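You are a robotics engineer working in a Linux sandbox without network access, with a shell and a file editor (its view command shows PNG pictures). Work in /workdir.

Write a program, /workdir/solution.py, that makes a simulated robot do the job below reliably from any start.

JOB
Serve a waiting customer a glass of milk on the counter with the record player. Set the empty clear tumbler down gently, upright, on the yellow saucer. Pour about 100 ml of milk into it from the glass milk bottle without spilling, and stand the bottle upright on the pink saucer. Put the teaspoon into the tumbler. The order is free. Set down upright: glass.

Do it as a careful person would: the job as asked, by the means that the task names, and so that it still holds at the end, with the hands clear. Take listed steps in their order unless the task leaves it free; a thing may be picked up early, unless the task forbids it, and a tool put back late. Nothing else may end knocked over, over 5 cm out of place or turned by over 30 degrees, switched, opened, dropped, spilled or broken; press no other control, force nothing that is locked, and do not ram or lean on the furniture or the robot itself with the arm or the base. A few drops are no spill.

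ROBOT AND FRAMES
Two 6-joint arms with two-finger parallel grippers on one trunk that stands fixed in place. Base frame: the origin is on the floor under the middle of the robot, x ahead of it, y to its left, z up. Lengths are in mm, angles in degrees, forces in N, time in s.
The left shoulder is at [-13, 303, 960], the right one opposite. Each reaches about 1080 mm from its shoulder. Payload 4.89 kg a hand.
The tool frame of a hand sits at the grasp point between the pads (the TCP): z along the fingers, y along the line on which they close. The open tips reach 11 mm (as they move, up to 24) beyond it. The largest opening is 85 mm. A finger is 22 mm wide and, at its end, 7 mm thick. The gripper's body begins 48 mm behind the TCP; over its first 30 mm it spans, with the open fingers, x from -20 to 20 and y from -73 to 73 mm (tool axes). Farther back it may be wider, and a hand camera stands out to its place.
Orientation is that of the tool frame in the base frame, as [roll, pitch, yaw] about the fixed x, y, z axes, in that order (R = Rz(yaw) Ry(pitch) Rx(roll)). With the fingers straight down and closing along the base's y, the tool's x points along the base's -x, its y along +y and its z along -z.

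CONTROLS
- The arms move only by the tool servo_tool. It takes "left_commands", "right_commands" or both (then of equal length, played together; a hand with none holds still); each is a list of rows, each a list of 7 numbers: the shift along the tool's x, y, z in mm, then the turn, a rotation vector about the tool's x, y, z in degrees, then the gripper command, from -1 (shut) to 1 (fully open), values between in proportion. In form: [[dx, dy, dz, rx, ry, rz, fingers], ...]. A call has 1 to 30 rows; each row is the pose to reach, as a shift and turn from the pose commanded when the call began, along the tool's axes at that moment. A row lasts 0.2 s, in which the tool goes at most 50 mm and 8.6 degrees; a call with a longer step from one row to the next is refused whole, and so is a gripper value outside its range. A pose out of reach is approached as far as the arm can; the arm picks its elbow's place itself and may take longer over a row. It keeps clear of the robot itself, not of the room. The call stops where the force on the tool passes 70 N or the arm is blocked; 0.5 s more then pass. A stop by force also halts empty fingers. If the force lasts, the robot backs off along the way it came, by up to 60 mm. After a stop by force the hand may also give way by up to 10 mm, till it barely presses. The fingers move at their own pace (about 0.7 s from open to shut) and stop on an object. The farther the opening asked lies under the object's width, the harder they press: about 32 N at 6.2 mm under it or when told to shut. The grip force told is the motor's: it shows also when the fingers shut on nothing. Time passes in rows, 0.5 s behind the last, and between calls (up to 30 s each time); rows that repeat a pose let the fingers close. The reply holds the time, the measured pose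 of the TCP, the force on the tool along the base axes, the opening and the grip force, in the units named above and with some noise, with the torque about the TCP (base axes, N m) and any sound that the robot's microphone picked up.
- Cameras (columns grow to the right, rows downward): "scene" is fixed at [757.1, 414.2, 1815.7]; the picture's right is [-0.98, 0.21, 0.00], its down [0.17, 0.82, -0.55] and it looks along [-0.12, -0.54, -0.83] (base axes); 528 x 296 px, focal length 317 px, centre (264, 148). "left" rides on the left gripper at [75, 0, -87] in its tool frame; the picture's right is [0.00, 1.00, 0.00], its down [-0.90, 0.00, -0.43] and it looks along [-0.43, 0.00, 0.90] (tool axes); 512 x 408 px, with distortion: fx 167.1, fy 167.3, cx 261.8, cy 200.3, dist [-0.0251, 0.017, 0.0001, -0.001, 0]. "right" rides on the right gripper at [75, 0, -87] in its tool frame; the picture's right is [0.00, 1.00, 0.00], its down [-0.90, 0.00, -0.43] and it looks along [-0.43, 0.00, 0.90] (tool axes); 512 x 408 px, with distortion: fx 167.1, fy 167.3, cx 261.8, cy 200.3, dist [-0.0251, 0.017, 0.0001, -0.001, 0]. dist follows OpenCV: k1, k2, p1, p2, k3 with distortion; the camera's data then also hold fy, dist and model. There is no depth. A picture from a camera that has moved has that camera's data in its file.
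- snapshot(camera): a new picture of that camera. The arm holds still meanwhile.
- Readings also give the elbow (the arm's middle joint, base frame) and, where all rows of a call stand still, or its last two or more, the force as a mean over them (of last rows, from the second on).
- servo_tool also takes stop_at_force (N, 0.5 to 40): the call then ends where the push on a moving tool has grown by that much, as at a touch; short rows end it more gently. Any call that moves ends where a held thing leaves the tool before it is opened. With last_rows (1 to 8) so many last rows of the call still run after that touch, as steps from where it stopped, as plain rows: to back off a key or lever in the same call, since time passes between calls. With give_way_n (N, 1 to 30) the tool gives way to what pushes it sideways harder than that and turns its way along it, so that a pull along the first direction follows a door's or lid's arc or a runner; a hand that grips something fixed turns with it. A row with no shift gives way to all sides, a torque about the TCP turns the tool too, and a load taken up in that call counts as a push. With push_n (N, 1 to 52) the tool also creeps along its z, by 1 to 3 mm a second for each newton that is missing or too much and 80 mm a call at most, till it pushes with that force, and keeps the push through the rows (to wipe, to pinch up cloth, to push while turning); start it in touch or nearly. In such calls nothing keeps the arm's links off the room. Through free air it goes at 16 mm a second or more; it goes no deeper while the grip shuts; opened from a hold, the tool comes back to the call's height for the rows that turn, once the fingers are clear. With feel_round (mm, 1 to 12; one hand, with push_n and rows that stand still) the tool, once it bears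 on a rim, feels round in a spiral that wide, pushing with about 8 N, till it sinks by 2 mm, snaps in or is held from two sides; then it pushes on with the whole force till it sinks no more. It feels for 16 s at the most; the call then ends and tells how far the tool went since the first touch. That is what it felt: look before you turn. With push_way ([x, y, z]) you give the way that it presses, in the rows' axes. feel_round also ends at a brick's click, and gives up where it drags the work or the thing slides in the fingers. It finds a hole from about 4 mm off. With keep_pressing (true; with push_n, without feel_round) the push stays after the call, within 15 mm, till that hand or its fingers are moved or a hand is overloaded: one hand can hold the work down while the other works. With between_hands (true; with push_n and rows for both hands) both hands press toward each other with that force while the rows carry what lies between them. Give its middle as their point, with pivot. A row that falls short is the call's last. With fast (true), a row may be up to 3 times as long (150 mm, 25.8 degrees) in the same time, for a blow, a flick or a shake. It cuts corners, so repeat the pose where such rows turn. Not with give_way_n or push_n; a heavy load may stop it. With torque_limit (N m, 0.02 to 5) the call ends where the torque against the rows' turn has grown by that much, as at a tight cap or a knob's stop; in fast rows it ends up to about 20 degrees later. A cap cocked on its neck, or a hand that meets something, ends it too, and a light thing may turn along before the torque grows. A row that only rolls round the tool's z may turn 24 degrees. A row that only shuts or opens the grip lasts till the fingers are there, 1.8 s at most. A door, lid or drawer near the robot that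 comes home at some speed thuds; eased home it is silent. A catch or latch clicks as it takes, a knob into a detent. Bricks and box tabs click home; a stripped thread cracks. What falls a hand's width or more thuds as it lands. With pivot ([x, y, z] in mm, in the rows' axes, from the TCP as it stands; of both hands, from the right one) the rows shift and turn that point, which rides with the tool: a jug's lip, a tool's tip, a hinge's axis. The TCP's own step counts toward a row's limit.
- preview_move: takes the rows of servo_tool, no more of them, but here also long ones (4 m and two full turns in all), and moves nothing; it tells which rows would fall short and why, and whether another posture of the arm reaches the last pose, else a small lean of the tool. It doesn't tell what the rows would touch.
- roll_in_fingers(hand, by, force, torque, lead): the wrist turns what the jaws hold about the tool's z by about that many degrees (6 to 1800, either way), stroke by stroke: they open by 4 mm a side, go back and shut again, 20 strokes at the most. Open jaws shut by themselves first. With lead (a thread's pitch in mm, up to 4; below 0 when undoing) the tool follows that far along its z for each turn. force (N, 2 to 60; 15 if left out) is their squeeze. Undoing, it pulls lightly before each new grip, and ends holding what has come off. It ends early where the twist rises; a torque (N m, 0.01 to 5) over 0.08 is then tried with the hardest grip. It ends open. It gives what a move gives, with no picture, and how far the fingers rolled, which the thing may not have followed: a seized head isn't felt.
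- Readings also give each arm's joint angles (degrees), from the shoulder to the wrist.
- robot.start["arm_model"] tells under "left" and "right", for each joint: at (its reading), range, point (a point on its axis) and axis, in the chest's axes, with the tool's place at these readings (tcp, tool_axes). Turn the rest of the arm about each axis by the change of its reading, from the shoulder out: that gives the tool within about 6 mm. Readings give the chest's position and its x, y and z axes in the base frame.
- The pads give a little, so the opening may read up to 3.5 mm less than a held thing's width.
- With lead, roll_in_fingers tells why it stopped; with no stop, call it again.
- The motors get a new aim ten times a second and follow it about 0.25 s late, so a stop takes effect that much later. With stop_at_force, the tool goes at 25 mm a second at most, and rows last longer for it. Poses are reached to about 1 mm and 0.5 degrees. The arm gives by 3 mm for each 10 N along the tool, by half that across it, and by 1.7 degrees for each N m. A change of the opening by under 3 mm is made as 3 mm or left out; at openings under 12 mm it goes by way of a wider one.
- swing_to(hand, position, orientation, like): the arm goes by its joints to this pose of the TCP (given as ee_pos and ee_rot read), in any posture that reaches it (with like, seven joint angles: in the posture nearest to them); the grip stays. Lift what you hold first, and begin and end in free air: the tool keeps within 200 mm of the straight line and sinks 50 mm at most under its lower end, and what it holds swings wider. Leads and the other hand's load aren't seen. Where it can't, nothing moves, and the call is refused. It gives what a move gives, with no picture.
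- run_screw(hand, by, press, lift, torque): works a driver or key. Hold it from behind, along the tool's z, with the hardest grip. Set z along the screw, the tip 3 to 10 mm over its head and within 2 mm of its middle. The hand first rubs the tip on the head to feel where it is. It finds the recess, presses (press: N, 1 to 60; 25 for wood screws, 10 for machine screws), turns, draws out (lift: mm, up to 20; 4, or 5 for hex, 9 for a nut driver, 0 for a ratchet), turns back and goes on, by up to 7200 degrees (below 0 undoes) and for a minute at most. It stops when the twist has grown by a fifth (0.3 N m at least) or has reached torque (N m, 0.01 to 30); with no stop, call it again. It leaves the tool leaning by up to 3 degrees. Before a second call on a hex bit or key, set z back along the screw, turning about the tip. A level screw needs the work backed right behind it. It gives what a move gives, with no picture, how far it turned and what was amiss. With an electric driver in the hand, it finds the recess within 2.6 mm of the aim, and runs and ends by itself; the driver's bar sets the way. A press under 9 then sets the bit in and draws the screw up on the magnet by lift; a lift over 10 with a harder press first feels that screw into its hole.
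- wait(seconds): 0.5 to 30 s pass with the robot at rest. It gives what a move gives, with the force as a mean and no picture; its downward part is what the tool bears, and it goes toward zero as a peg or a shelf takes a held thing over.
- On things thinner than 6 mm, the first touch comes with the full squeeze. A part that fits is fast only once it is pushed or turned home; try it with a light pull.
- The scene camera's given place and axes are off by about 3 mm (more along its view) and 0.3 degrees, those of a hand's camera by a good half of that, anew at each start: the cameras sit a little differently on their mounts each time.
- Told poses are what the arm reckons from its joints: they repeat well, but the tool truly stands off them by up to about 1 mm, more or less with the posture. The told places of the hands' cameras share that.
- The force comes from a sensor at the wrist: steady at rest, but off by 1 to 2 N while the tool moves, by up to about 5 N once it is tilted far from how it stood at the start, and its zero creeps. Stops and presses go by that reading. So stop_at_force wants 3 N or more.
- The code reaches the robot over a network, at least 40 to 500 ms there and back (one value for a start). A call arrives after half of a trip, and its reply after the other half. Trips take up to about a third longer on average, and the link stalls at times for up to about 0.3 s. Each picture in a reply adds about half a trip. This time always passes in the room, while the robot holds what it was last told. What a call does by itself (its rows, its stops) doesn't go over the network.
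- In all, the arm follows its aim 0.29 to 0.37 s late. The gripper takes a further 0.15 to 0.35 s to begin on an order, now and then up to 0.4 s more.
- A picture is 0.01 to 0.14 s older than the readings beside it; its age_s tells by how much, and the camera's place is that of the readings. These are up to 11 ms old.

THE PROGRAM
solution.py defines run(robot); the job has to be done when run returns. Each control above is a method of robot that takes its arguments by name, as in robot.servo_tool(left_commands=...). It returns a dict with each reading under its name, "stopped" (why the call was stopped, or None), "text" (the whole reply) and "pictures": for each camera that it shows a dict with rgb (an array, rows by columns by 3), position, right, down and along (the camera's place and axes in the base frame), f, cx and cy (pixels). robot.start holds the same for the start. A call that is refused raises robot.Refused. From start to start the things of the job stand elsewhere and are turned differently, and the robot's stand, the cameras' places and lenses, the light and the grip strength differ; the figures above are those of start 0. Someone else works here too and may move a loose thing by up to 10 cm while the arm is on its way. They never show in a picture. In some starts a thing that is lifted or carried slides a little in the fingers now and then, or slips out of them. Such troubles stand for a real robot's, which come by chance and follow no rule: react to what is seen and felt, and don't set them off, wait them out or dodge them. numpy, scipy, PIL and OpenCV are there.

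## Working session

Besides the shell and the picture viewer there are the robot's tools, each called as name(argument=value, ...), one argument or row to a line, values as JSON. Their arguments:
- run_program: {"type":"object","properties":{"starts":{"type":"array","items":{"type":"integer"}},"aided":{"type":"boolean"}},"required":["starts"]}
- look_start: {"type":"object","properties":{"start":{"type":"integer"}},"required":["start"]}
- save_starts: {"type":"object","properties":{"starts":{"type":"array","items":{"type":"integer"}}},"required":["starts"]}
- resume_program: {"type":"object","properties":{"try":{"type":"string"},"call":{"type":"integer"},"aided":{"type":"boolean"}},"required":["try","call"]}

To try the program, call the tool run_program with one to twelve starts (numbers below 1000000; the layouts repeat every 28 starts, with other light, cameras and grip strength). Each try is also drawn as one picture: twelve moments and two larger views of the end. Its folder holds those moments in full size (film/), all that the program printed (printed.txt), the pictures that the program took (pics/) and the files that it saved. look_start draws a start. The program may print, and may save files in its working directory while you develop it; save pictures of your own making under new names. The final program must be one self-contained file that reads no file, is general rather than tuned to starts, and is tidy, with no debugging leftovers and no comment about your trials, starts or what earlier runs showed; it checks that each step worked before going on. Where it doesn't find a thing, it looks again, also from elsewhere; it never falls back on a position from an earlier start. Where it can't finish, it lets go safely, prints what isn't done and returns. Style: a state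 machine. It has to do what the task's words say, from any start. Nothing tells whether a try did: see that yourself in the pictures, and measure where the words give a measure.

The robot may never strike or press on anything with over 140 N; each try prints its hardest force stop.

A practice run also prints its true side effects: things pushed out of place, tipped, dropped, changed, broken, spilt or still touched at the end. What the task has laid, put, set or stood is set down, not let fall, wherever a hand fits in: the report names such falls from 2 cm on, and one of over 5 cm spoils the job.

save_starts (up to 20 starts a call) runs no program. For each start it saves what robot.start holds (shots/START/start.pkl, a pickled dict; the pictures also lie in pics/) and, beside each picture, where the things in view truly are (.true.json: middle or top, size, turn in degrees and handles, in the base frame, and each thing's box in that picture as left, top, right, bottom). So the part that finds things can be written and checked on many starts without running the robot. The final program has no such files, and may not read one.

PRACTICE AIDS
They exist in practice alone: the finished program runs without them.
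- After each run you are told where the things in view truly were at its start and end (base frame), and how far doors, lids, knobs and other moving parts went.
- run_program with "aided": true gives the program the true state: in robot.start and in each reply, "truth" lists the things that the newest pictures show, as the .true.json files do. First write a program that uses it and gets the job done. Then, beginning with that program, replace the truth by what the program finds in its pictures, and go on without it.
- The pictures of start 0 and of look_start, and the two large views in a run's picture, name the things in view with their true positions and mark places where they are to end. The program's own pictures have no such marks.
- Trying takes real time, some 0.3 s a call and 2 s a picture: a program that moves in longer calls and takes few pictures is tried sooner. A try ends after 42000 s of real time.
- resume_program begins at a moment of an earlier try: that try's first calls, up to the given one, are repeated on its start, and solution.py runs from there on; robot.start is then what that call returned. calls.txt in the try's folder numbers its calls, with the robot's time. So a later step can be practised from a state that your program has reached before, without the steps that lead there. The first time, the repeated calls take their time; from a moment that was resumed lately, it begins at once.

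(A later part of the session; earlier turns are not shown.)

View /workdir/dev/a.png

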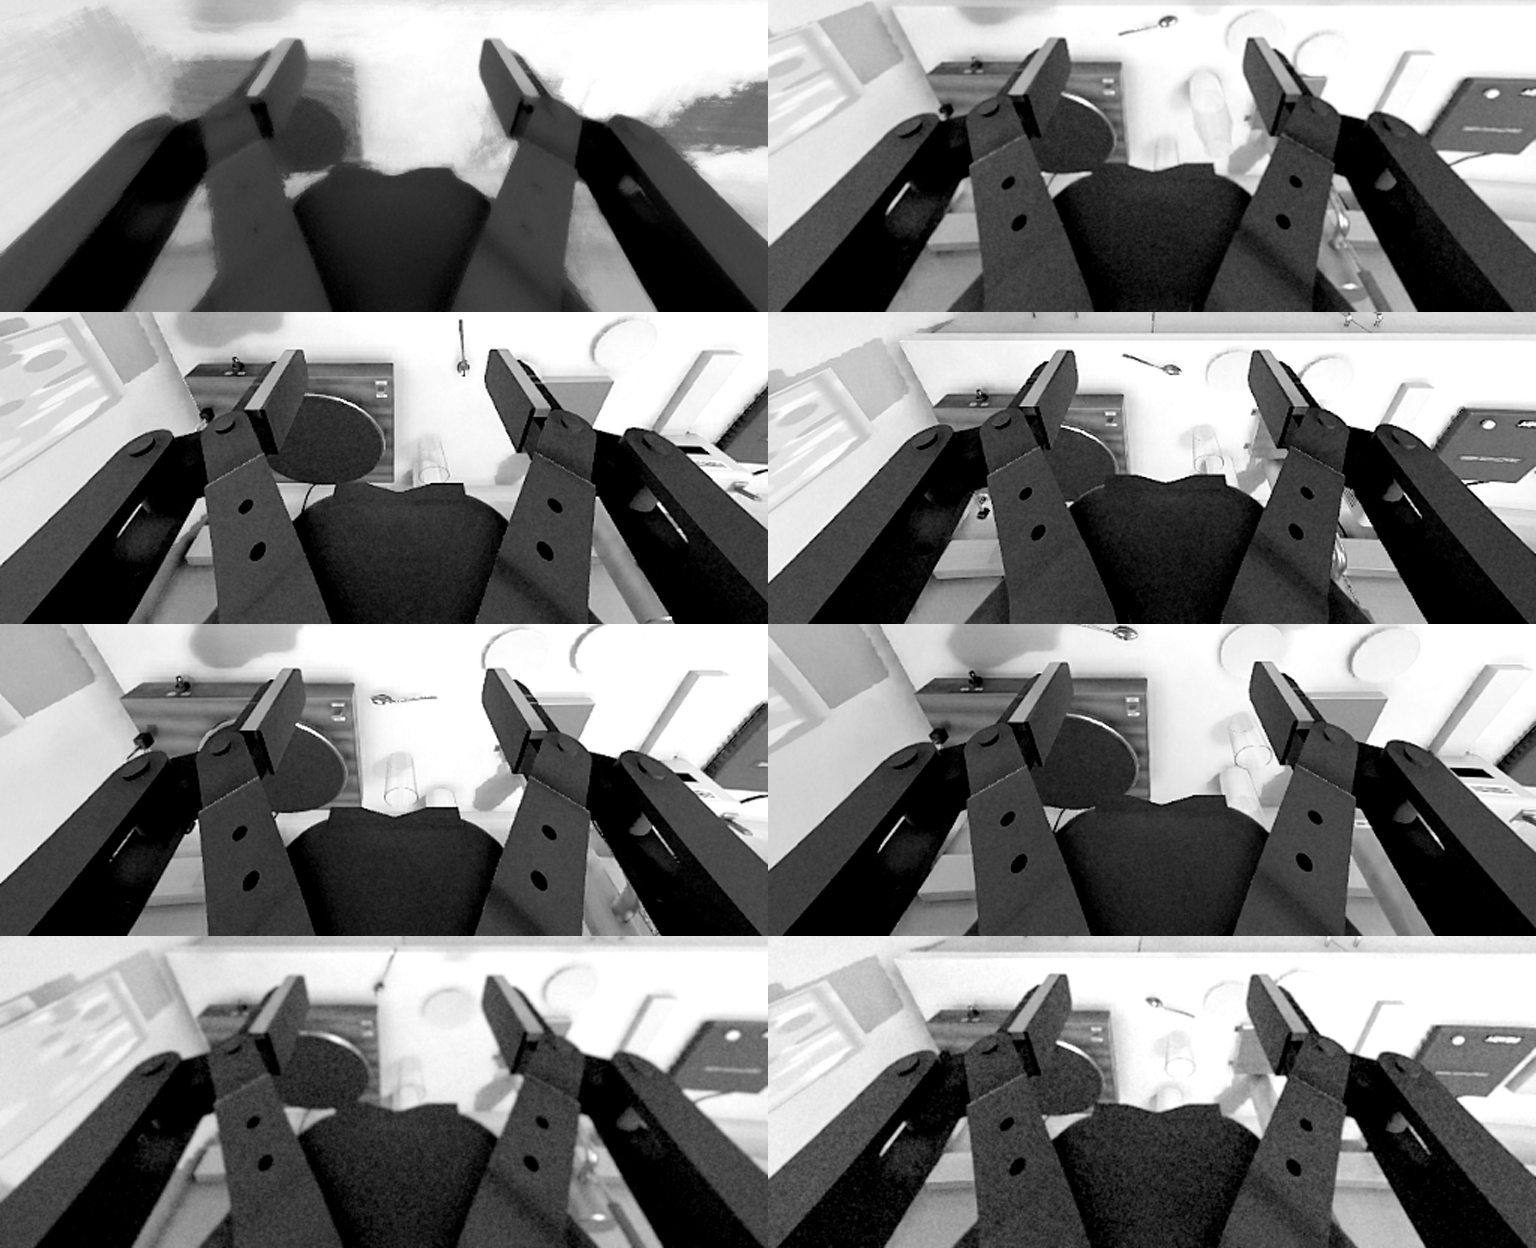

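```bash
cd /workdir/dev; ls -la . src; wc -l src/*.py *.py; cat src/10_core.py
```

```text
.:
total 12428
drwxr-xr-x 3 agent agent    4096 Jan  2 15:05 .
drwxr-xr-x 8 agent agent    4096 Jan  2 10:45 ..
-rw-r--r-- 1 agent agent 2198028 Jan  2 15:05 a.png
-rw-r--r-- 1 agent agent    2264 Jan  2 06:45 aid.py
-rw-r--r-- 1 agent agent 1192054 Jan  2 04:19 b.png
-rw-r--r-- 1 agent agent    3197 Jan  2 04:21 base.py
-rw-r--r-- 1 agent agent     679 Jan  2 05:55 calls.py
-rw-r--r-- 1 agent agent    1050 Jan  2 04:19 common.py
-rw-r--r-- 1 agent agent    3235 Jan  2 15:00 data.py
-rw-r--r-- 1 agent agent    1261 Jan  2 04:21 ex1.py
-rw-r--r-- 1 agent agent    3525 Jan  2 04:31 ex2.py
-rw-r--r-- 1 agent agent    2085 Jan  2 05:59 logwrap.py
-rw-r--r-- 1 agent agent 3099516 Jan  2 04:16 m0.png
-rw-r--r-- 1 agent agent 3111059 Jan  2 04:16 m1.png
-rw-r--r-- 1 agent agent 2989079 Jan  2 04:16 m2.png
-rw-r--r-- 1 agent agent     426 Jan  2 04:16 mont.py
-rw-r--r-- 1 agent agent     808 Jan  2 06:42 multi.py
-rw-r--r-- 1 agent agent    4638 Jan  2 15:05 o1.txt
-rw-r--r-- 1 agent agent    3574 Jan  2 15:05 o2.txt
-rw-r--r-- 1 agent agent     733 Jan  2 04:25 ortho.py
-rw-r--r-- 1 agent agent     898 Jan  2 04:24 rect.py
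-rw-r--r-- 1 agent agent     881 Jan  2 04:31 show.py
-rw-r--r-- 1 agent agent     351 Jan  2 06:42 snaps.py
drwxr-xr-x 2 agent agent    4096 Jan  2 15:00 src
-rw-r--r-- 1 agent agent     591 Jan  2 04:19 summ.py
-rw-r--r-- 1 agent agent    1370 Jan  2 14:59 t1.py
-rw-r--r-- 1 agent agent     517 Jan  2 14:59 t2.py
-rw-r--r-- 1 agent agent     871 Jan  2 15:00 t3.py
-rw-r--r-- 1 agent agent     827 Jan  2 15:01 t4.py
-rw-r--r-- 1 agent agent     669 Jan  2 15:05 t5.py
-rw-r--r-- 1 agent agent     935 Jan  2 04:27 t_counter.py
-rw-r--r-- 1 agent agent    1262 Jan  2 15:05 t_near.py
-rw-r--r-- 1 agent agent    2464 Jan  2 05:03 t_plan.py
-rw-r--r-- 1 agent agent     711 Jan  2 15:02 t_survey.py
-rw-r--r-- 1 agent agent     563 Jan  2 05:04 t_watch.py

src:
total 80
drwxr-xr-x 2 agent agent  4096 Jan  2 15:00 .
drwxr-xr-x 3 agent agent  4096 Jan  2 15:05 ..
-rw-r--r-- 1 agent agent 17048 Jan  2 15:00 10_core.py
-rw-r--r-- 1 agent agent  1675 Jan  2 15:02 15_things.py
-rw-r--r-- 1 agent agent 10094 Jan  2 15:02 20_see.py
-rw-r--r-- 1 agent agent 13597 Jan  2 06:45 30_plan.py
-rw-r--r-- 1 agent agent  3276 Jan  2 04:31 40_drive.py
-rw-r--r-- 1 agent agent 14885 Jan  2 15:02 50_job.py
  378 src/10_core.py
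   41 src/15_things.py
  204 src/20_see.py
  281 src/30_plan.py
   77 src/40_drive.py
  335 src/50_job.py
   34 aid.py
   55 base.py
    7 calls.py
   22 common.py
   56 data.py
   20 ex1.py
   42 ex2.py
   33 logwrap.py
   10 mont.py
   12 multi.py
   11 ortho.py
   14 rect.py
   14 show.py
    7 snaps.py
   10 summ.py
   22 t1.py
    8 t2.py
   13 t3.py
   14 t4.py
   11 t5.py
   19 t_counter.py
   21 t_near.py
   31 t_plan.py
   11 t_survey.py
    6 t_watch.py
 1819 total
"""Serve a glass of milk: tumbler to the yellow saucer, pour, bottle to the pink saucer, spoon in.

Lengths are in mm, angles in degrees, forces in N. The right arm does the work and the
left one lends its camera. The job is a state machine; see Job at the end of the file.
"""
from collections import namedtuple
from functools import wraps

import cv2
import numpy as np
from scipy.optimize import least_squares, minimize
from scipy.spatial.transform import Rotation

UP = np.array([0.0, 0.0, 1.0])
TOP = 900.0                      # height of the counter top


# ---------------------------------------------------------------- geometry

Pose = namedtuple("Pose", "p R")


def unit(v):
    v = np.asarray(v, float)
    return v / np.linalg.norm(v, axis=-1, keepdims=True)


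def turn(axis, degrees):
    return Rotation.from_rotvec(unit(axis) * np.radians(degrees)).as_matrix()


def heading(degrees):
    return turn(UP, degrees)[:, 0]


def bearing(v):
    return float(np.degrees(np.arctan2(v[1], v[0])))


def at(xy, z):
    return np.array([xy[0], xy[1], z], float)


def apart(a, b):
    """Distance seen from above."""
    return float(np.hypot(a[0] - b[0], a[1] - b[1]))


def aim(yaw, pitch, roll=0.0):
    """Tool axes with the fingers along yaw and pitched down; at roll 0 the camera hangs below."""
    return turn(UP, yaw) @ turn([0, 1, 0], 90 + pitch) @ turn(UP, roll)


def shifted(pose, by):
    return Pose(pose.p + by, pose.R)


def backed(pose, by):
    """The pose drawn back along the fingers."""
    return Pose(pose.p - by * pose.R[:, 2], pose.R)


def between(a, b, step, swing):
    """Poses after a up to b, at most step mm and swing degrees from one another."""
    spin = Rotation.from_matrix(a.R.T @ b.R).as_rotvec()
    count = max(1, np.linalg.norm(b.p - a.p) / step, np.degrees(np.linalg.norm(spin)) / swing)
    shares = np.linspace(0, 1, int(np.ceil(count)) + 1)[1:]
    turns = Rotation.from_rotvec(shares[:, None] * spin).as_matrix()
    return [Pose(a.p + (b.p - a.p) * s, a.R @ R) for s, R in zip(shares, turns)]


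def along(stops, step, swing):
    return [pose for a, b in zip(stops, stops[1:]) for pose in between(a, b, step, swing)]


def ring(radius, count):
    angles = np.arange(count) * 2 * np.pi / count
    return radius * np.stack([np.cos(angles), np.sin(angles), np.zeros(count)], -1)


def grid(xs, ys, z):
    x, y = np.meshgrid(xs, ys, indexing="ij")
    return np.stack([x, y, np.full(x.shape, float(z))], -1)


def chain(start, end, radius, count):
    """Balls (x, y, z, radius) in a row."""
    return np.column_stack([np.linspace(start, end, count), np.full(count, float(radius))])


def carry(balls, p, R):
    """Balls given in a frame, placed at one or many poses of that frame."""
    centres = np.einsum("...ij,kj->...ki", R, balls[:, :3]) + np.asarray(p)[..., None, :]
    radii = np.broadcast_to(balls[:, 3:], centres.shape[:-1] + (1,))
    return np.concatenate([centres, radii], -1)


# ---------------------------------------------------------------- the arms

SHOULDER = {"right": np.array([60.0, -420.0, 960.0]), "left": np.array([60.0, 420.0, 960.0])}
INWARD = {"right": 1.0, "left": -1.0}
UPPER_ARM, FOREARM, WRIST_ASIDE, WRIST_LINK, TOOL = 425.0, 392.2, 133.8, 100.0, 242.1
JOINT_RANGES = np.array([[-168, 168], [-93, 110], [6, 160], [-63, 270], [-168, 168], [-172, 172]])
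WRIST_UNDER, WRIST_OVER = 1, -1  # the two postures: which side of a level hand the wrist is on
FULL_OPENING = 85.0


def solve_arm(hand, p, R, posture):
    """Joint angles for tool poses, whether the arm reaches them, and balls around its links."""
    side, base, z = INWARD[hand], SHOULDER[hand], R[..., 2]
    wrist = p - TOOL * z - base
    pan = np.arctan2(wrist[..., 1], wrist[..., 0]) - np.arcsin(np.clip(
        side * WRIST_ASIDE / np.hypot(wrist[..., 0], wrist[..., 1]), -1, 1))
    out = np.stack([np.cos(pan), np.sin(pan), np.zeros_like(pan)], -1)
    inward = side * np.cross(UP, out)

    def lean(angle):
        return np.sin(angle)[..., None] * out + np.cos(angle)[..., None] * UP

    def dot(a, b):
        return (a * b).sum(-1)

    bend = posture * np.arccos(np.clip(dot(inward, z), -1, 1))
    link_angle = np.arctan2(posture * dot(z, out), posture * z[..., 2]) - np.pi / 2
    link = lean(link_angle)
    knee = wrist - WRIST_LINK * link
    far, high = dot(knee, out), knee[..., 2]
    elbow = np.arccos(np.clip((far ** 2 + high ** 2 - UPPER_ARM ** 2 - FOREARM ** 2)
                              / (2 * UPPER_ARM * FOREARM), -1, 1))
    lift = np.arctan2(far, high) - np.arctan2(FOREARM * np.sin(elbow),
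                                              UPPER_ARM + FOREARM * np.cos(elbow))
    roll = side * np.arctan2(dot(np.cross(-link, R[..., 0]), z), dot(-link, R[..., 0]))
    joints = np.degrees(np.stack([side * pan, lift, elbow, lift + elbow - link_angle + np.pi / 2,
                                  bend, roll], -1))
    joints[..., 3] = (joints[..., 3] + 76) % 360 - 76
    reached = ((joints > JOINT_RANGES[:, 0]) & (joints < JOINT_RANGES[:, 1])).all(-1)
    reached &= np.abs(np.sin(bend)) > 0.35

    upper, lower = UPPER_ARM * lean(lift), FOREARM * lean(lift + elbow)
    parts = [(upper * s + 138 * inward, 60) for s in (0.4, 0.6, 0.8, 1.0)]
    parts += [(upper + s * inward, 64) for s in (0, 70)]
    parts += [(upper + lower * s + 7 * inward, 44) for s in np.linspace(0.15, 1, 9)]
    parts += [(upper + lower + s * inward, 44) for s in (-25, 45, 90)]
    parts += [(knee + s * link, 44) for s in (-30, 10, 55)]
    balls = np.stack([np.concatenate([base + centre, np.full(pan.shape + (1,), float(radius))], -1)
                      for centre, radius in parts], -2)
    return joints, reached, balls


def finger_tips(opening):
    """How far the finger tips reach beyond the TCP; they advance on their links as they shut."""
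    return np.sqrt(57.2 ** 2 - (opening / 2 - 5.5) ** 2) - 32.7


def hand_balls(opening):
    """Balls around the gripper, in the tool frame; the camera's two come last."""
    half, tip = opening / 2, finger_tips(opening)
    parts = [chain([0, 0, -282], [0, 0, -128], 42, 6), chain([0, -22, -100], [0, 22, -100], 26, 3),
             chain([0, -22, -68], [0, 22, -68], 20, 3), chain([-42, -8, -105], [-42, 8, -105], 20, 2)]
    for s in (-1, 1):
        parts += [chain([0, s * (42 + half / 5), tip - 92], [0, s * (half + 16), tip - 66], 16, 2),
                  chain([0, s * 28, -62], [0, s * (half + 6), tip - 48], 19, 2)]
        for x in (-6, 6):
            parts += [chain([x, s * (half + 23), tip - 52], [x, s * (half + 8), tip - 35], 9, 3),
                      chain([x, s * (half + 3.5), tip - 24], [x, s * (half + 3.5), tip - 5], 5.5, 3)]
    return np.vstack(parts + [[[55, 0, -116, 12], [83, 0, -104, 23]]])


# ---------------------------------------------------------------- pictures

class View:
    """A picture with its camera, and how far each pixel sees before a known blocker."""

    def __init__(self, picture, blockers):
        self.rgb = np.asarray(picture["rgb"], np.float32)
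        self.eye = np.array(picture["position"], float)
        self.axes = np.array([picture["right"], picture["down"], picture["along"]], float)
        self.focal = np.array([picture["f"], picture.get("fy", picture["f"])], float)
        self.centre = np.array([picture["cx"], picture["cy"]], float) - 0.5
        self.dist = np.array(picture.get("dist", np.zeros(5)), float)
        self.free = self.sight(blockers)
        self.cache = {}

    def rays(self, pixels):
        flat = ((np.reshape(pixels, (-1, 1, 2)) - self.centre) / self.focal).astype(float)
        flat = cv2.undistortPoints(flat, np.eye(3), self.dist)[:, 0]
        return unit(np.column_stack([flat, np.ones(len(flat))]) @ self.axes)

    def sight(self, blockers):
        rows, columns = self.rgb.shape[:2]
        pixels = grid(np.arange(1.5, columns, 4), np.arange(1.5, rows, 4), 0)[..., :2]
        offsets = blockers[:, :3] - self.eye
        ahead = self.rays(pixels) @ offsets.T
        hit = (ahead > 0) & ((offsets ** 2).sum(1) - ahead ** 2 < blockers[:, 3] ** 2)
        free = np.where(hit, ahead, 1e4).min(1).reshape(pixels.shape[:2]).T.astype(np.float32)
        free = cv2.erode(free, np.ones((3, 3)))
        return cv2.resize(free, (columns, rows), interpolation=cv2.INTER_NEAREST)

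    def project(self, points):
        """The pixels at which points appear, and which of the points are in plain sight."""
        x, y, z = np.tensordot(self.axes, points - self.eye, (1, -1)).astype(np.float32)
        distance, z = np.sqrt(x * x + y * y + z * z), np.maximum(z, 1e-3)
        x, y = np.clip(x / z, -3, 3), np.clip(y / z, -3, 3)
        k1, k2, p1, p2, k3, fx, fy, cx, cy = map(float, [*self.dist, *self.focal, *self.centre])
        r = x * x + y * y
        gain = 1 + r * (k1 + r * (k2 + r * k3)) + 2 * (p1 * y + p2 * x)
        pixels = np.stack([(x * gain + p2 * r) * fx + cx, (y * gain + p1 * r) * fy + cy], -1)
        return pixels, distance < sample(self.free, pixels, cv2.INTER_NEAREST)

    def read(self, image, points):
        """The image's values where the points appear, and which of them are in plain sight."""
        pixels, visible = self.project(points)
        return sample(image, pixels), visible


def per_view(function):
    """Work out an image derived from a view only once."""
    @wraps(function)
    def cached(view):
        if function not in view.cache:
            view.cache[function] = function(view)
        return view.cache[function]
    return cached


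def sample(image, pixels, way=cv2.INTER_LINEAR):
    flat = np.reshape(pixels, (-1, 2)).astype(np.float32)
    padded = np.pad(flat, ((0, -len(flat) % 1024), (0, 0))).reshape(-1, 1024, 2)
    values = cv2.remap(image, padded, None, way).reshape((-1,) + image.shape[2:])
    return values[:len(flat)].reshape(np.shape(pixels)[:-1] + image.shape[2:])


def blur(image, sigma):
    return cv2.GaussianBlur(image, (0, 0), sigma)


# ---------------------------------------------------------------- the counter

# The counter's own frame: x from its front edge to the wall, y to the left of the tap's middle.
DEPTH, RIGHT_END = 615.0, -905.0
PLAYER = [140, 490, -830, -410, TOP, 961]            # boxes: from and to in x, y and z
TRAY = [195, 375, -80, 80, TOP, 921]
FIXED_BOXES = np.array([
    PLAYER,
    [145, 182, -450, -420, TOP, 990],                # power switch
    [115, 490, -830, -705, TOP, 1035],               # tone arm and speed dial
    [190, 378, -95, 95, TOP, 923],                   # drip tray with its feet
    [272, 415, -12, 12, 1095, 1168],                 # spout
    [350, DEPTH, 185, 350, TOP, 1080],               # ribbon machine
    [80, DEPTH, 225, 2000, TOP, 965],                # its table, and the things beyond
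    [DEPTH - 25, 2000, -2000, 2000, 0, 3000],        # back wall with its rail
    [-150, 2000, -2000, RIGHT_END + 90, 1030, 1400],  # towel rail
    [-250, 2000, -2000, RIGHT_END, 0, 3000],         # side wall
    [335, 2000, -2000, 2000, 1355, 3000],            # shelf
], float)
FIXED_POSTS = np.array([                             # upright cylinders: x, y, radius, from and to in z
    [320, -580, 152, TOP, 977],                      # platter
    [415, 0, 38, TOP, 1202],                         # tap
    [325, 0, 16, 1150, 1300],                        # its handle
], float)
SLAB = np.array([[0, DEPTH, RIGHT_END, 2000, 0, TOP]], float)


def within(points, box, margin=0.0):
    x, y = points[..., 0], points[..., 1]
    return ((x > box[0] - margin) & (x < box[1] + margin)
            & (y > box[2] - margin) & (y < box[3] + margin))


def box_gaps(balls, boxes):
    middles, halves = (boxes[:, ::2] + boxes[:, 1::2]) / 2, (boxes[:, 1::2] - boxes[:, ::2]) / 2
    over = np.abs(balls[..., None, :3] - middles) - halves
    gaps = np.linalg.norm(np.maximum(over, 0), axis=-1) + np.minimum(over.max(-1), 0)
    return gaps.min(-1) - balls[..., 3]


def post_gaps(balls, posts):
    aside = np.linalg.norm(balls[..., None, :2] - posts[:, :2], axis=-1) - posts[:, 2]
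    over = np.maximum(balls[..., None, 2] - posts[:, 4], posts[:, 3] - balls[..., None, 2])
    gaps = np.hypot(np.maximum(aside, 0), np.maximum(over, 0)) + np.minimum(np.maximum(aside, over), 0)
    return gaps.min(-1) - balls[..., 3]


class Counter:
    """Where the counter stands in the base frame."""

    def __init__(self, x, y, yaw):
        self.origin, self.yaw, self.R = np.array([x, y, 0.0]), yaw, turn(UP, yaw)

    def to_base(self, points):
        return np.asarray(points, float) @ self.R.T + self.origin

    def to_own(self, points):
        return (np.asarray(points, float) - self.origin) @ self.R

    def gaps(self, balls):
        """Room between each ball and the furniture."""
        own = np.concatenate([self.to_own(balls[..., :3]), balls[..., 3:]], -1)
        return np.minimum(box_gaps(own, np.vstack([FIXED_BOXES, SLAB])), post_gaps(own, FIXED_POSTS))

    def bare(self, points, margin):
        """Which points lie over free counter top, a margin from all that is fixed on it."""
        own = self.to_own(points)
        balls = np.concatenate([own[..., :2], np.broadcast_to([TOP + 5, 0], own[..., :2].shape)], -1)
        room = np.minimum(box_gaps(balls, FIXED_BOXES), post_gaps(balls, FIXED_POSTS))
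        return (room > margin) & (own[..., 0] > margin)

    def blockers(self):
        """Balls that stand for the tap in pictures."""
        return carry(np.vstack([chain([415, 0, 930], [415, 0, 1175], 42, 9),
                                chain([325, 0, 1160], [325, 0, 1290], 15, 8),
                                chain([285, 0, 1105], [290, 0, 1150], 14, 3),
                                chain([300, 0, 1152], [380, 0, 1152], 14, 5)]), self.origin, self.R)


@per_view
def yellowness(view):
    """+1 where the picture has the counter's yellow, -1 where it has not."""
    red, green, blue = cv2.split(blur(view.rgb, 0.7))
    tint = (green - blue) / (red + green + blue + 60)
    return np.clip((tint - 0.085) / 0.03, -1, 1)


def counter_pattern(step):
    """Levels of points on and about the counter, each with +1 (yellow), -1 (not so) or 0."""
    xs, ys = np.arange(-80 + step / 2, 540, step), np.arange(-800 + step / 2, 200, step)
    flat = grid(xs, ys, TOP)
    front = within(flat, [0, 80, -800, 200]) * 1.0 - within(flat, [-80, 0, -800, 200])
    beside = within(flat, [80, 540, -370, -80]) * 0.5 + within(flat, [195, 375, 80, 160]) * 0.5
    return [(flat, front + beside), (grid(xs, ys, TRAY[5]), within(flat, TRAY) * -1.5),
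            (grid(xs, ys, PLAYER[5]), within(flat, PLAYER) * -0.5)]


def find_counter(views):
    """The counter's place, from its front edge, the record player and the drip tray; or None."""
    def seen(points):
        readings = [view.read(yellowness(view), points) for view in views]
        total = sum(np.where(visible, value, 0) for value, visible in readings)
        return (total / np.maximum(sum(visible for _, visible in readings), 1)).astype(np.float32)

    step, best = 20.0, (-np.inf,)
    pattern = counter_pattern(step)
    xs, ys = np.arange(200, 1500, step), np.arange(-1500, 1000, step)
    for yaw in np.arange(-90, 90.1, 3):
        R = turn(UP, yaw)
        fit = sum(cv2.matchTemplate(seen(grid(xs, ys, points[0, 0, 2]) @ R.T),
                                    weights.astype(np.float32), cv2.TM_CCORR)
                  for points, weights in pattern)
        i, j = np.unravel_index(fit.argmax(), fit.shape)
        origin = R @ at([xs[i], ys[j]] - pattern[0][0][0, 0, :2], 0)
        best = max(best, (fit[i, j], origin[0], origin[1], yaw))
    if best[0] < 0.55 * sum(np.abs(weights).sum() for _, weights in pattern):
        return None

    points, weights = counter_outline()

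    def misfit(place):
        return -seen(Counter(place[0], place[1], place[2] / 8).to_base(points)) @ weights

    start = np.array(best[1:]) * [1, 1, 8]
    place = minimize(misfit, start, method="Nelder-Mead", options={
        "initial_simplex": np.vstack([start, start + 12 * np.eye(3)]), "xatol": 0.3, "fatol": 0.3}).x
    return Counter(place[0], place[1], place[2] / 8)


def counter_outline():
    """Points just to both sides of the edges where the counter's yellow ends, with their signs."""
    edges = [([0, -800, TOP], [0, 400, TOP], [1, 0, 0], 60),
             ([PLAYER[0], -780, TOP], [PLAYER[0], PLAYER[3] - 20, TOP], [-1, 0, 0], 10),
             ([TRAY[0], -60, TOP + 10], [TRAY[0], 60, TOP + 10], [-1, 0, 0], 10),
             ([PLAYER[0] + 20, PLAYER[3], TOP], [PLAYER[1] - 20, PLAYER[3], TOP], [0, 1, 0], 20),
             ([220, TRAY[2], TOP + 10], [350, TRAY[2], TOP + 10], [0, -1, 0], 15),
             ([220, TRAY[3], TOP + 10], [350, TRAY[3], TOP + 10], [0, 1, 0], 15)]
    offsets = np.arange(-22.5, 23, 3)
    points = [np.linspace(a, b, count)[:, None] + offsets[:, None] * outward
              for a, b, outward, count in edges]
    points = np.concatenate(points)
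    return points.reshape(-1, 3), np.tile(np.sign(offsets) * (1 - np.abs(offsets) / 30), len(points))
```

```bash
cd /workdir/dev; cat src/15_things.py src/20_see.py
```

```text
# ---------------------------------------------------------------- the things

# A thing is a Pose. Standing things have their origin under their axis; the spoon has it
# at the tip of the bowl, with z along the handle.
GLASS_HEIGHT, GLASS_FLOOR, BOTTLE_HEIGHT = 90.0, 7.0, 175.0
PROFILES = {"glass": [(0, 30.5), (GLASS_HEIGHT, 35.5)],              # (height, outer radius)
            "bottle": [(0, 39.0), (119, 39.0), (160, 25.0), (BOTTLE_HEIGHT, 25.0)]}
SAUCERS = ("yellow saucer", "pink saucer")
SAUCER_RADIUS, SAUCER_HEIGHT = 60.0, 14.0
PROFILES.update(dict.fromkeys(SAUCERS, [(0, 35.0), (SAUCER_HEIGHT, SAUCER_RADIUS)]))
SEATS = {"glass": 5.0, "bottle": 7.0}    # how high a foot stands in a saucer
MOST_SHIFT = 160.0                       # how far from its last place a thing is looked for
SPOON_LENGTH = 140.0


def radius_of(name, heights):
    return np.interp(heights, *zip(*PROFILES[name]))


def standing(xy, z=TOP):
    return Pose(at(xy, z), np.eye(3))


def lying(middle, yaw):
    """A spoon on the counter, its handle pointing along yaw."""
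    return Pose(at(middle, TOP + 6) - SPOON_LENGTH / 2 * heading(yaw), aim(yaw, 0))


def kept_at(tilt):
    """How many ml stay in the bottle when it is tipped by so many degrees."""
    heights = np.arange(5.5, BOTTLE_HEIGHT)
    radii = radius_of("bottle", heights) - 2.5
    surface = np.clip((radii[-1] - (BOTTLE_HEIGHT - heights) / np.tan(np.radians(tilt))) / radii, -1, 1)
    return ((np.arccos(surface) - surface * np.sqrt(1 - surface ** 2)) * radii ** 2).sum() / 1000


def tilt_keeping(ml):
    tilts = np.arange(99.0, 40, -1)
    return float(np.interp(ml, [kept_at(tilt) for tilt in tilts], tilts))


# ---------------------------------------------------------------- seeing round things

DIRECTIONS = 12
LEAST_SCORES = {"glass": 0.0, "bottle": 0.0, "yellow saucer": 0.0, "pink saucer": 0.0, "spoon": 0.0}


@per_view
def line_maps(view):
    """For each direction across a line, how much each pixel looks like lying on such a line."""
    shade = np.log(view.rgb.mean(2) + 25)
    x, y = np.meshgrid(np.arange(-6, 7), np.arange(-6, 7))
    maps = []
    for angle in np.arange(DIRECTIONS) * np.pi / DIRECTIONS:
        across = (x * np.cos(angle) + y * np.sin(angle)) / 1.1
        bell = np.exp(-across ** 2 / 2 - (y * np.cos(angle) - x * np.sin(angle)) ** 2 / 10)
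        ridge = bell * (across ** 2 - (bell * across ** 2).sum() / bell.sum())
        strength = np.hypot(*(cv2.filter2D(shade, -1, kernel / bell.sum())
                              for kernel in (ridge, 0.7 * bell * across)))
        maps.append(strength / (strength + 0.01 + blur(strength, 2.5)))
    clutter = blur(np.mean(maps, 0), 3)
    return np.vstack([line - clutter for line in maps])


@per_view
def blueness(view):
    """Shade hardly changes this. Glass, milk, steel and pink are bluer than the counter."""
    return np.log(blur(view.rgb, 0.9) + 12) @ np.float32([-0.6, -0.4, 1])


@per_view
def blue_slope(view):
    """The way in which the picture grows bluer, at about unit length on a clear edge."""
    slope = np.dstack(np.gradient(blueness(view))[::-1])
    size = np.linalg.norm(slope, axis=-1)
    return slope / (size + 0.004 + blur(size, 2.5))[..., None]


class Outline:
    """The curves by which a round thing shows in a view, for many poses of it at once."""

    def __init__(self, name, view, feet, axes):
        self.name, self.view, self.feet = name, view, feet[:, None]
        self.axes = np.broadcast_to(axes, feet.shape)[:, None]
        offset = view.eye - self.feet
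        self.eye_height = (offset * self.axes).sum(-1)
        level = offset - self.eye_height[..., None] * self.axes
        self.eye_distance = np.linalg.norm(level, axis=-1)
        self.frames = np.concatenate([unit(level), np.cross(self.axes, unit(level)), self.axes], 1)

    def points(self, angles, heights, inset=0.0):
        """Points on the wall; the angles count round the axis from the camera's side."""
        radii = radius_of(self.name, heights) - inset
        own = np.broadcast_arrays(radii * np.cos(angles), radii * np.sin(angles), heights)
        return self.feet + np.stack(own, -1) @ self.frames

    def grazing(self, heights):
        """The angles at which the wall is seen edge on."""
        slopes = radius_of(self.name, heights + 0.5) - radius_of(self.name, heights - 0.5)
        reach = radius_of(self.name, heights) + slopes * (self.eye_height - heights)
        return np.arccos(np.clip(reach / self.eye_distance, -0.95, 0.95))

    def sides(self, low, high, count):
        heights = np.linspace(low, high, count)
        return [self.points(sign * self.grazing(h), h) for sign, h in ((1, heights), (-1, heights[::-1]))]

    def near_arc(self, height, count, inset=0.0):
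        return self.points(self.grazing(height) * np.linspace(-0.9, 0.9, count), height, inset)

    def far_arc(self, height, count, inset=0.0):
        return self.points(np.pi + (np.pi - self.grazing(height)) * np.linspace(-0.9, 0.9, count),
                           height, inset)

    def trace(self, curve):
        """The pixels of a curve, the inward directions across it, and which pixels are in sight."""
        pixels, visible = self.view.project(curve)
        steps = np.gradient(pixels, axis=1)
        return pixels, steps[..., ::-1] * [1, -1] / (np.linalg.norm(steps, axis=-1)[..., None] + 1e-6), visible

    def lines(self, curve):
        """How well a line in the picture follows the curve."""
        pixels, across, visible = self.trace(curve)
        direction = np.round(np.arctan2(across[..., 1], across[..., 0]) / np.pi * DIRECTIONS) % DIRECTIONS
        pixels[..., 1] += direction * len(self.view.rgb)
        return (sample(line_maps(self.view), pixels) * visible).mean(1)

    def bluer(self, curve):
        """How surely the picture is bluer inside the curve than outside."""
        pixels, across, visible = self.trace(curve)
        return ((sample(blue_slope(self.view), pixels) * across).sum(-1) * visible).mean(1)


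def likeness(name, view, feet, axes=UP):
    """How much the view looks like having a round thing at each pose: about 1 if so, 0 if not."""
    shape = Outline(name, view, feet, axes)
    if name in SAUCERS:
        rim = shape.points(np.linspace(-3, 3, 24), SAUCER_HEIGHT)
        return shape.bluer(rim) * (1.8 if name == "pink saucer" else -1.8)
    if name == "glass":
        curves = [*shape.sides(8, 84, 7), shape.near_arc(GLASS_HEIGHT, 11, 1), shape.far_arc(GLASS_HEIGHT, 11, 1),
                  shape.near_arc(0, 7), shape.far_arc(GLASS_FLOOR, 7, 2)]
        return np.array([1.3, 1.3, 1.5, 1.5, 1, 1]) @ [shape.lines(curve) for curve in curves]
    curves = [*shape.sides(5, 114, 8), *shape.sides(124, 172, 6), shape.far_arc(BOTTLE_HEIGHT, 8),
              shape.near_arc(0, 8)]
    return sum(0.3 * shape.bluer(curve) + 0.6 * shape.lines(curve) for curve in curves)


def climb(score, start, steps, rounds=4):
    """The nearby best of a score that rates many parameter sets at once; also that score."""
    stencil = (np.array(list(np.ndindex((3,) * len(start)))) - 1) * steps
    best = np.array(start, float)
    for scale in 0.5 ** np.arange(rounds):
        for _ in range(4):
            scores = score(best + scale * stencil)
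            best = best + scale * stencil[scores.argmax()]
            if scores.argmax() == len(stencil) // 2:
                break
    return best, scores.max()


def best_of(score, candidates, steps, tries=4):
    """Climb from the best few candidates that lie well apart; the best result and its score."""
    scores = np.concatenate([score(part) for part in np.array_split(candidates, len(candidates) // 4000 + 1)])
    results = []
    for _ in range(tries):
        start = candidates[scores.argmax()]
        results.append(climb(score, start, steps))
        scores[(np.abs(candidates - start) <= 4 * np.array(steps)).all(1)] = -np.inf
    return max(results, key=lambda result: result[1])


def search_area(counter, near, step):
    """Points on the counter top: about a place where a thing was, or wherever things may stand."""
    if near is None:
        return counter.to_base(grid(np.arange(-20, DEPTH, step), np.arange(-720, 230, step), TOP))
    offsets = np.arange(-MOST_SHIFT, MOST_SHIFT + 1, step)
    return at(near, 0) + grid(offsets, offsets, TOP) @ counter.R.T


def foot_heights(name, places, things):
    """How high a thing's foot is at some places: on a saucer or on the counter."""
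    heights = np.full(len(places), TOP)
    for saucer in (things[other] for other in SAUCERS if other in things and name not in SAUCERS):
        heights[np.linalg.norm(places - saucer.p[:2], axis=1) < SAUCER_RADIUS + 10] = TOP + SEATS[name]
    return heights


def find_round(name, views, counter, things, near=None):
    """A saucer, the glass or the bottle, standing on the counter: its pose, and how sure that is."""
    def score(places):
        feet = np.column_stack([places, foot_heights(name, places, things)])
        return sum(likeness(name, view, feet) for view in views) / np.sqrt(len(views))

    step = 4.0 if name in SAUCERS else 3.0 if near is None else 2.0
    places = search_area(counter, near, step).reshape(-1, 3)
    places = places[counter.bare(places, 20), :2]
    for other in {"glass", "bottle"} & set(things) - {name} if name not in SAUCERS else ():
        places = places[np.linalg.norm(places - things[other].p[:2], axis=1) > 60]
    place, sureness = best_of(score, places, [step / 2] * 2)
    return standing(place, foot_heights(name, place[None], things)[0]), sureness


# ---------------------------------------------------------------- seeing the spoon

def spoon_shape(lengthwise, crosswise):
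    """Which points, counted from the tip of the bowl, belong to the spoon."""
    bowl = ((lengthwise - 22.5) / 22.5) ** 2 + (crosswise / 14) ** 2 < 1
    handle = (lengthwise > 40) & (lengthwise < SPOON_LENGTH) & (np.abs(crosswise) < 1 + lengthwise / 40)
    return bowl, handle


def spoon_template(yaw, step):
    """Weights that favour a spoon, with its handle along yaw, and bare counter all round it."""
    offsets = np.arange(-42, 43) * 2.0 if step == 2 else np.arange(-84, 85) * 1.0
    points = grid(offsets, offsets, 0) @ turn(UP, yaw)
    weights = 0
    for part in spoon_shape(points[..., 0] + SPOON_LENGTH / 2, points[..., 1]):
        inside = blur(part.astype(np.float32), 1.2 / step)
        around = np.clip(4 * blur(part.astype(np.float32), 5 / step), 0, 1) * (1 - inside)
        weights = weights + (inside / inside.sum() - around / around.sum())
    return weights.astype(np.float32)


def find_spoon(views, counter, near=None):
    """The spoon lying on the counter: its pose, and how sure that is."""
    step = 2.0
    points = search_area(counter, near, step) + 6 * UP
    bare = counter.bare(points, 3)
    total, count = np.zeros((2,) + bare.shape, np.float32)
    for view in views:
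        blue, visible = view.read(blueness(view), points)
        if (visible & bare).sum() > 500:
            levels = np.clip((blue - np.median(blue[visible & bare])) * 200 + 100, 0, 255).astype(np.uint8)
            levels[~(visible & bare)] = 100
            above = levels.astype(np.float32) - cv2.medianBlur(levels, 31)
            weight = (visible & bare) / ((points - view.eye) ** 2).sum(-1)
            total, count = total + weight * np.clip(above / 30, -0.3, 1), count + weight
    steel = (total / (count + 1e-9)).astype(np.float32)
    best = (-np.inf,)
    for yaw in np.arange(0, 360, 3.0):
        fit = cv2.filter2D(steel, -1, spoon_template(yaw, step), borderType=cv2.BORDER_CONSTANT)
        best = max(best, (fit.max(), fit.argmax(), yaw))
    return lying(points.reshape(-1, 3)[best[1]], counter.yaw + best[2]), best[0]
```

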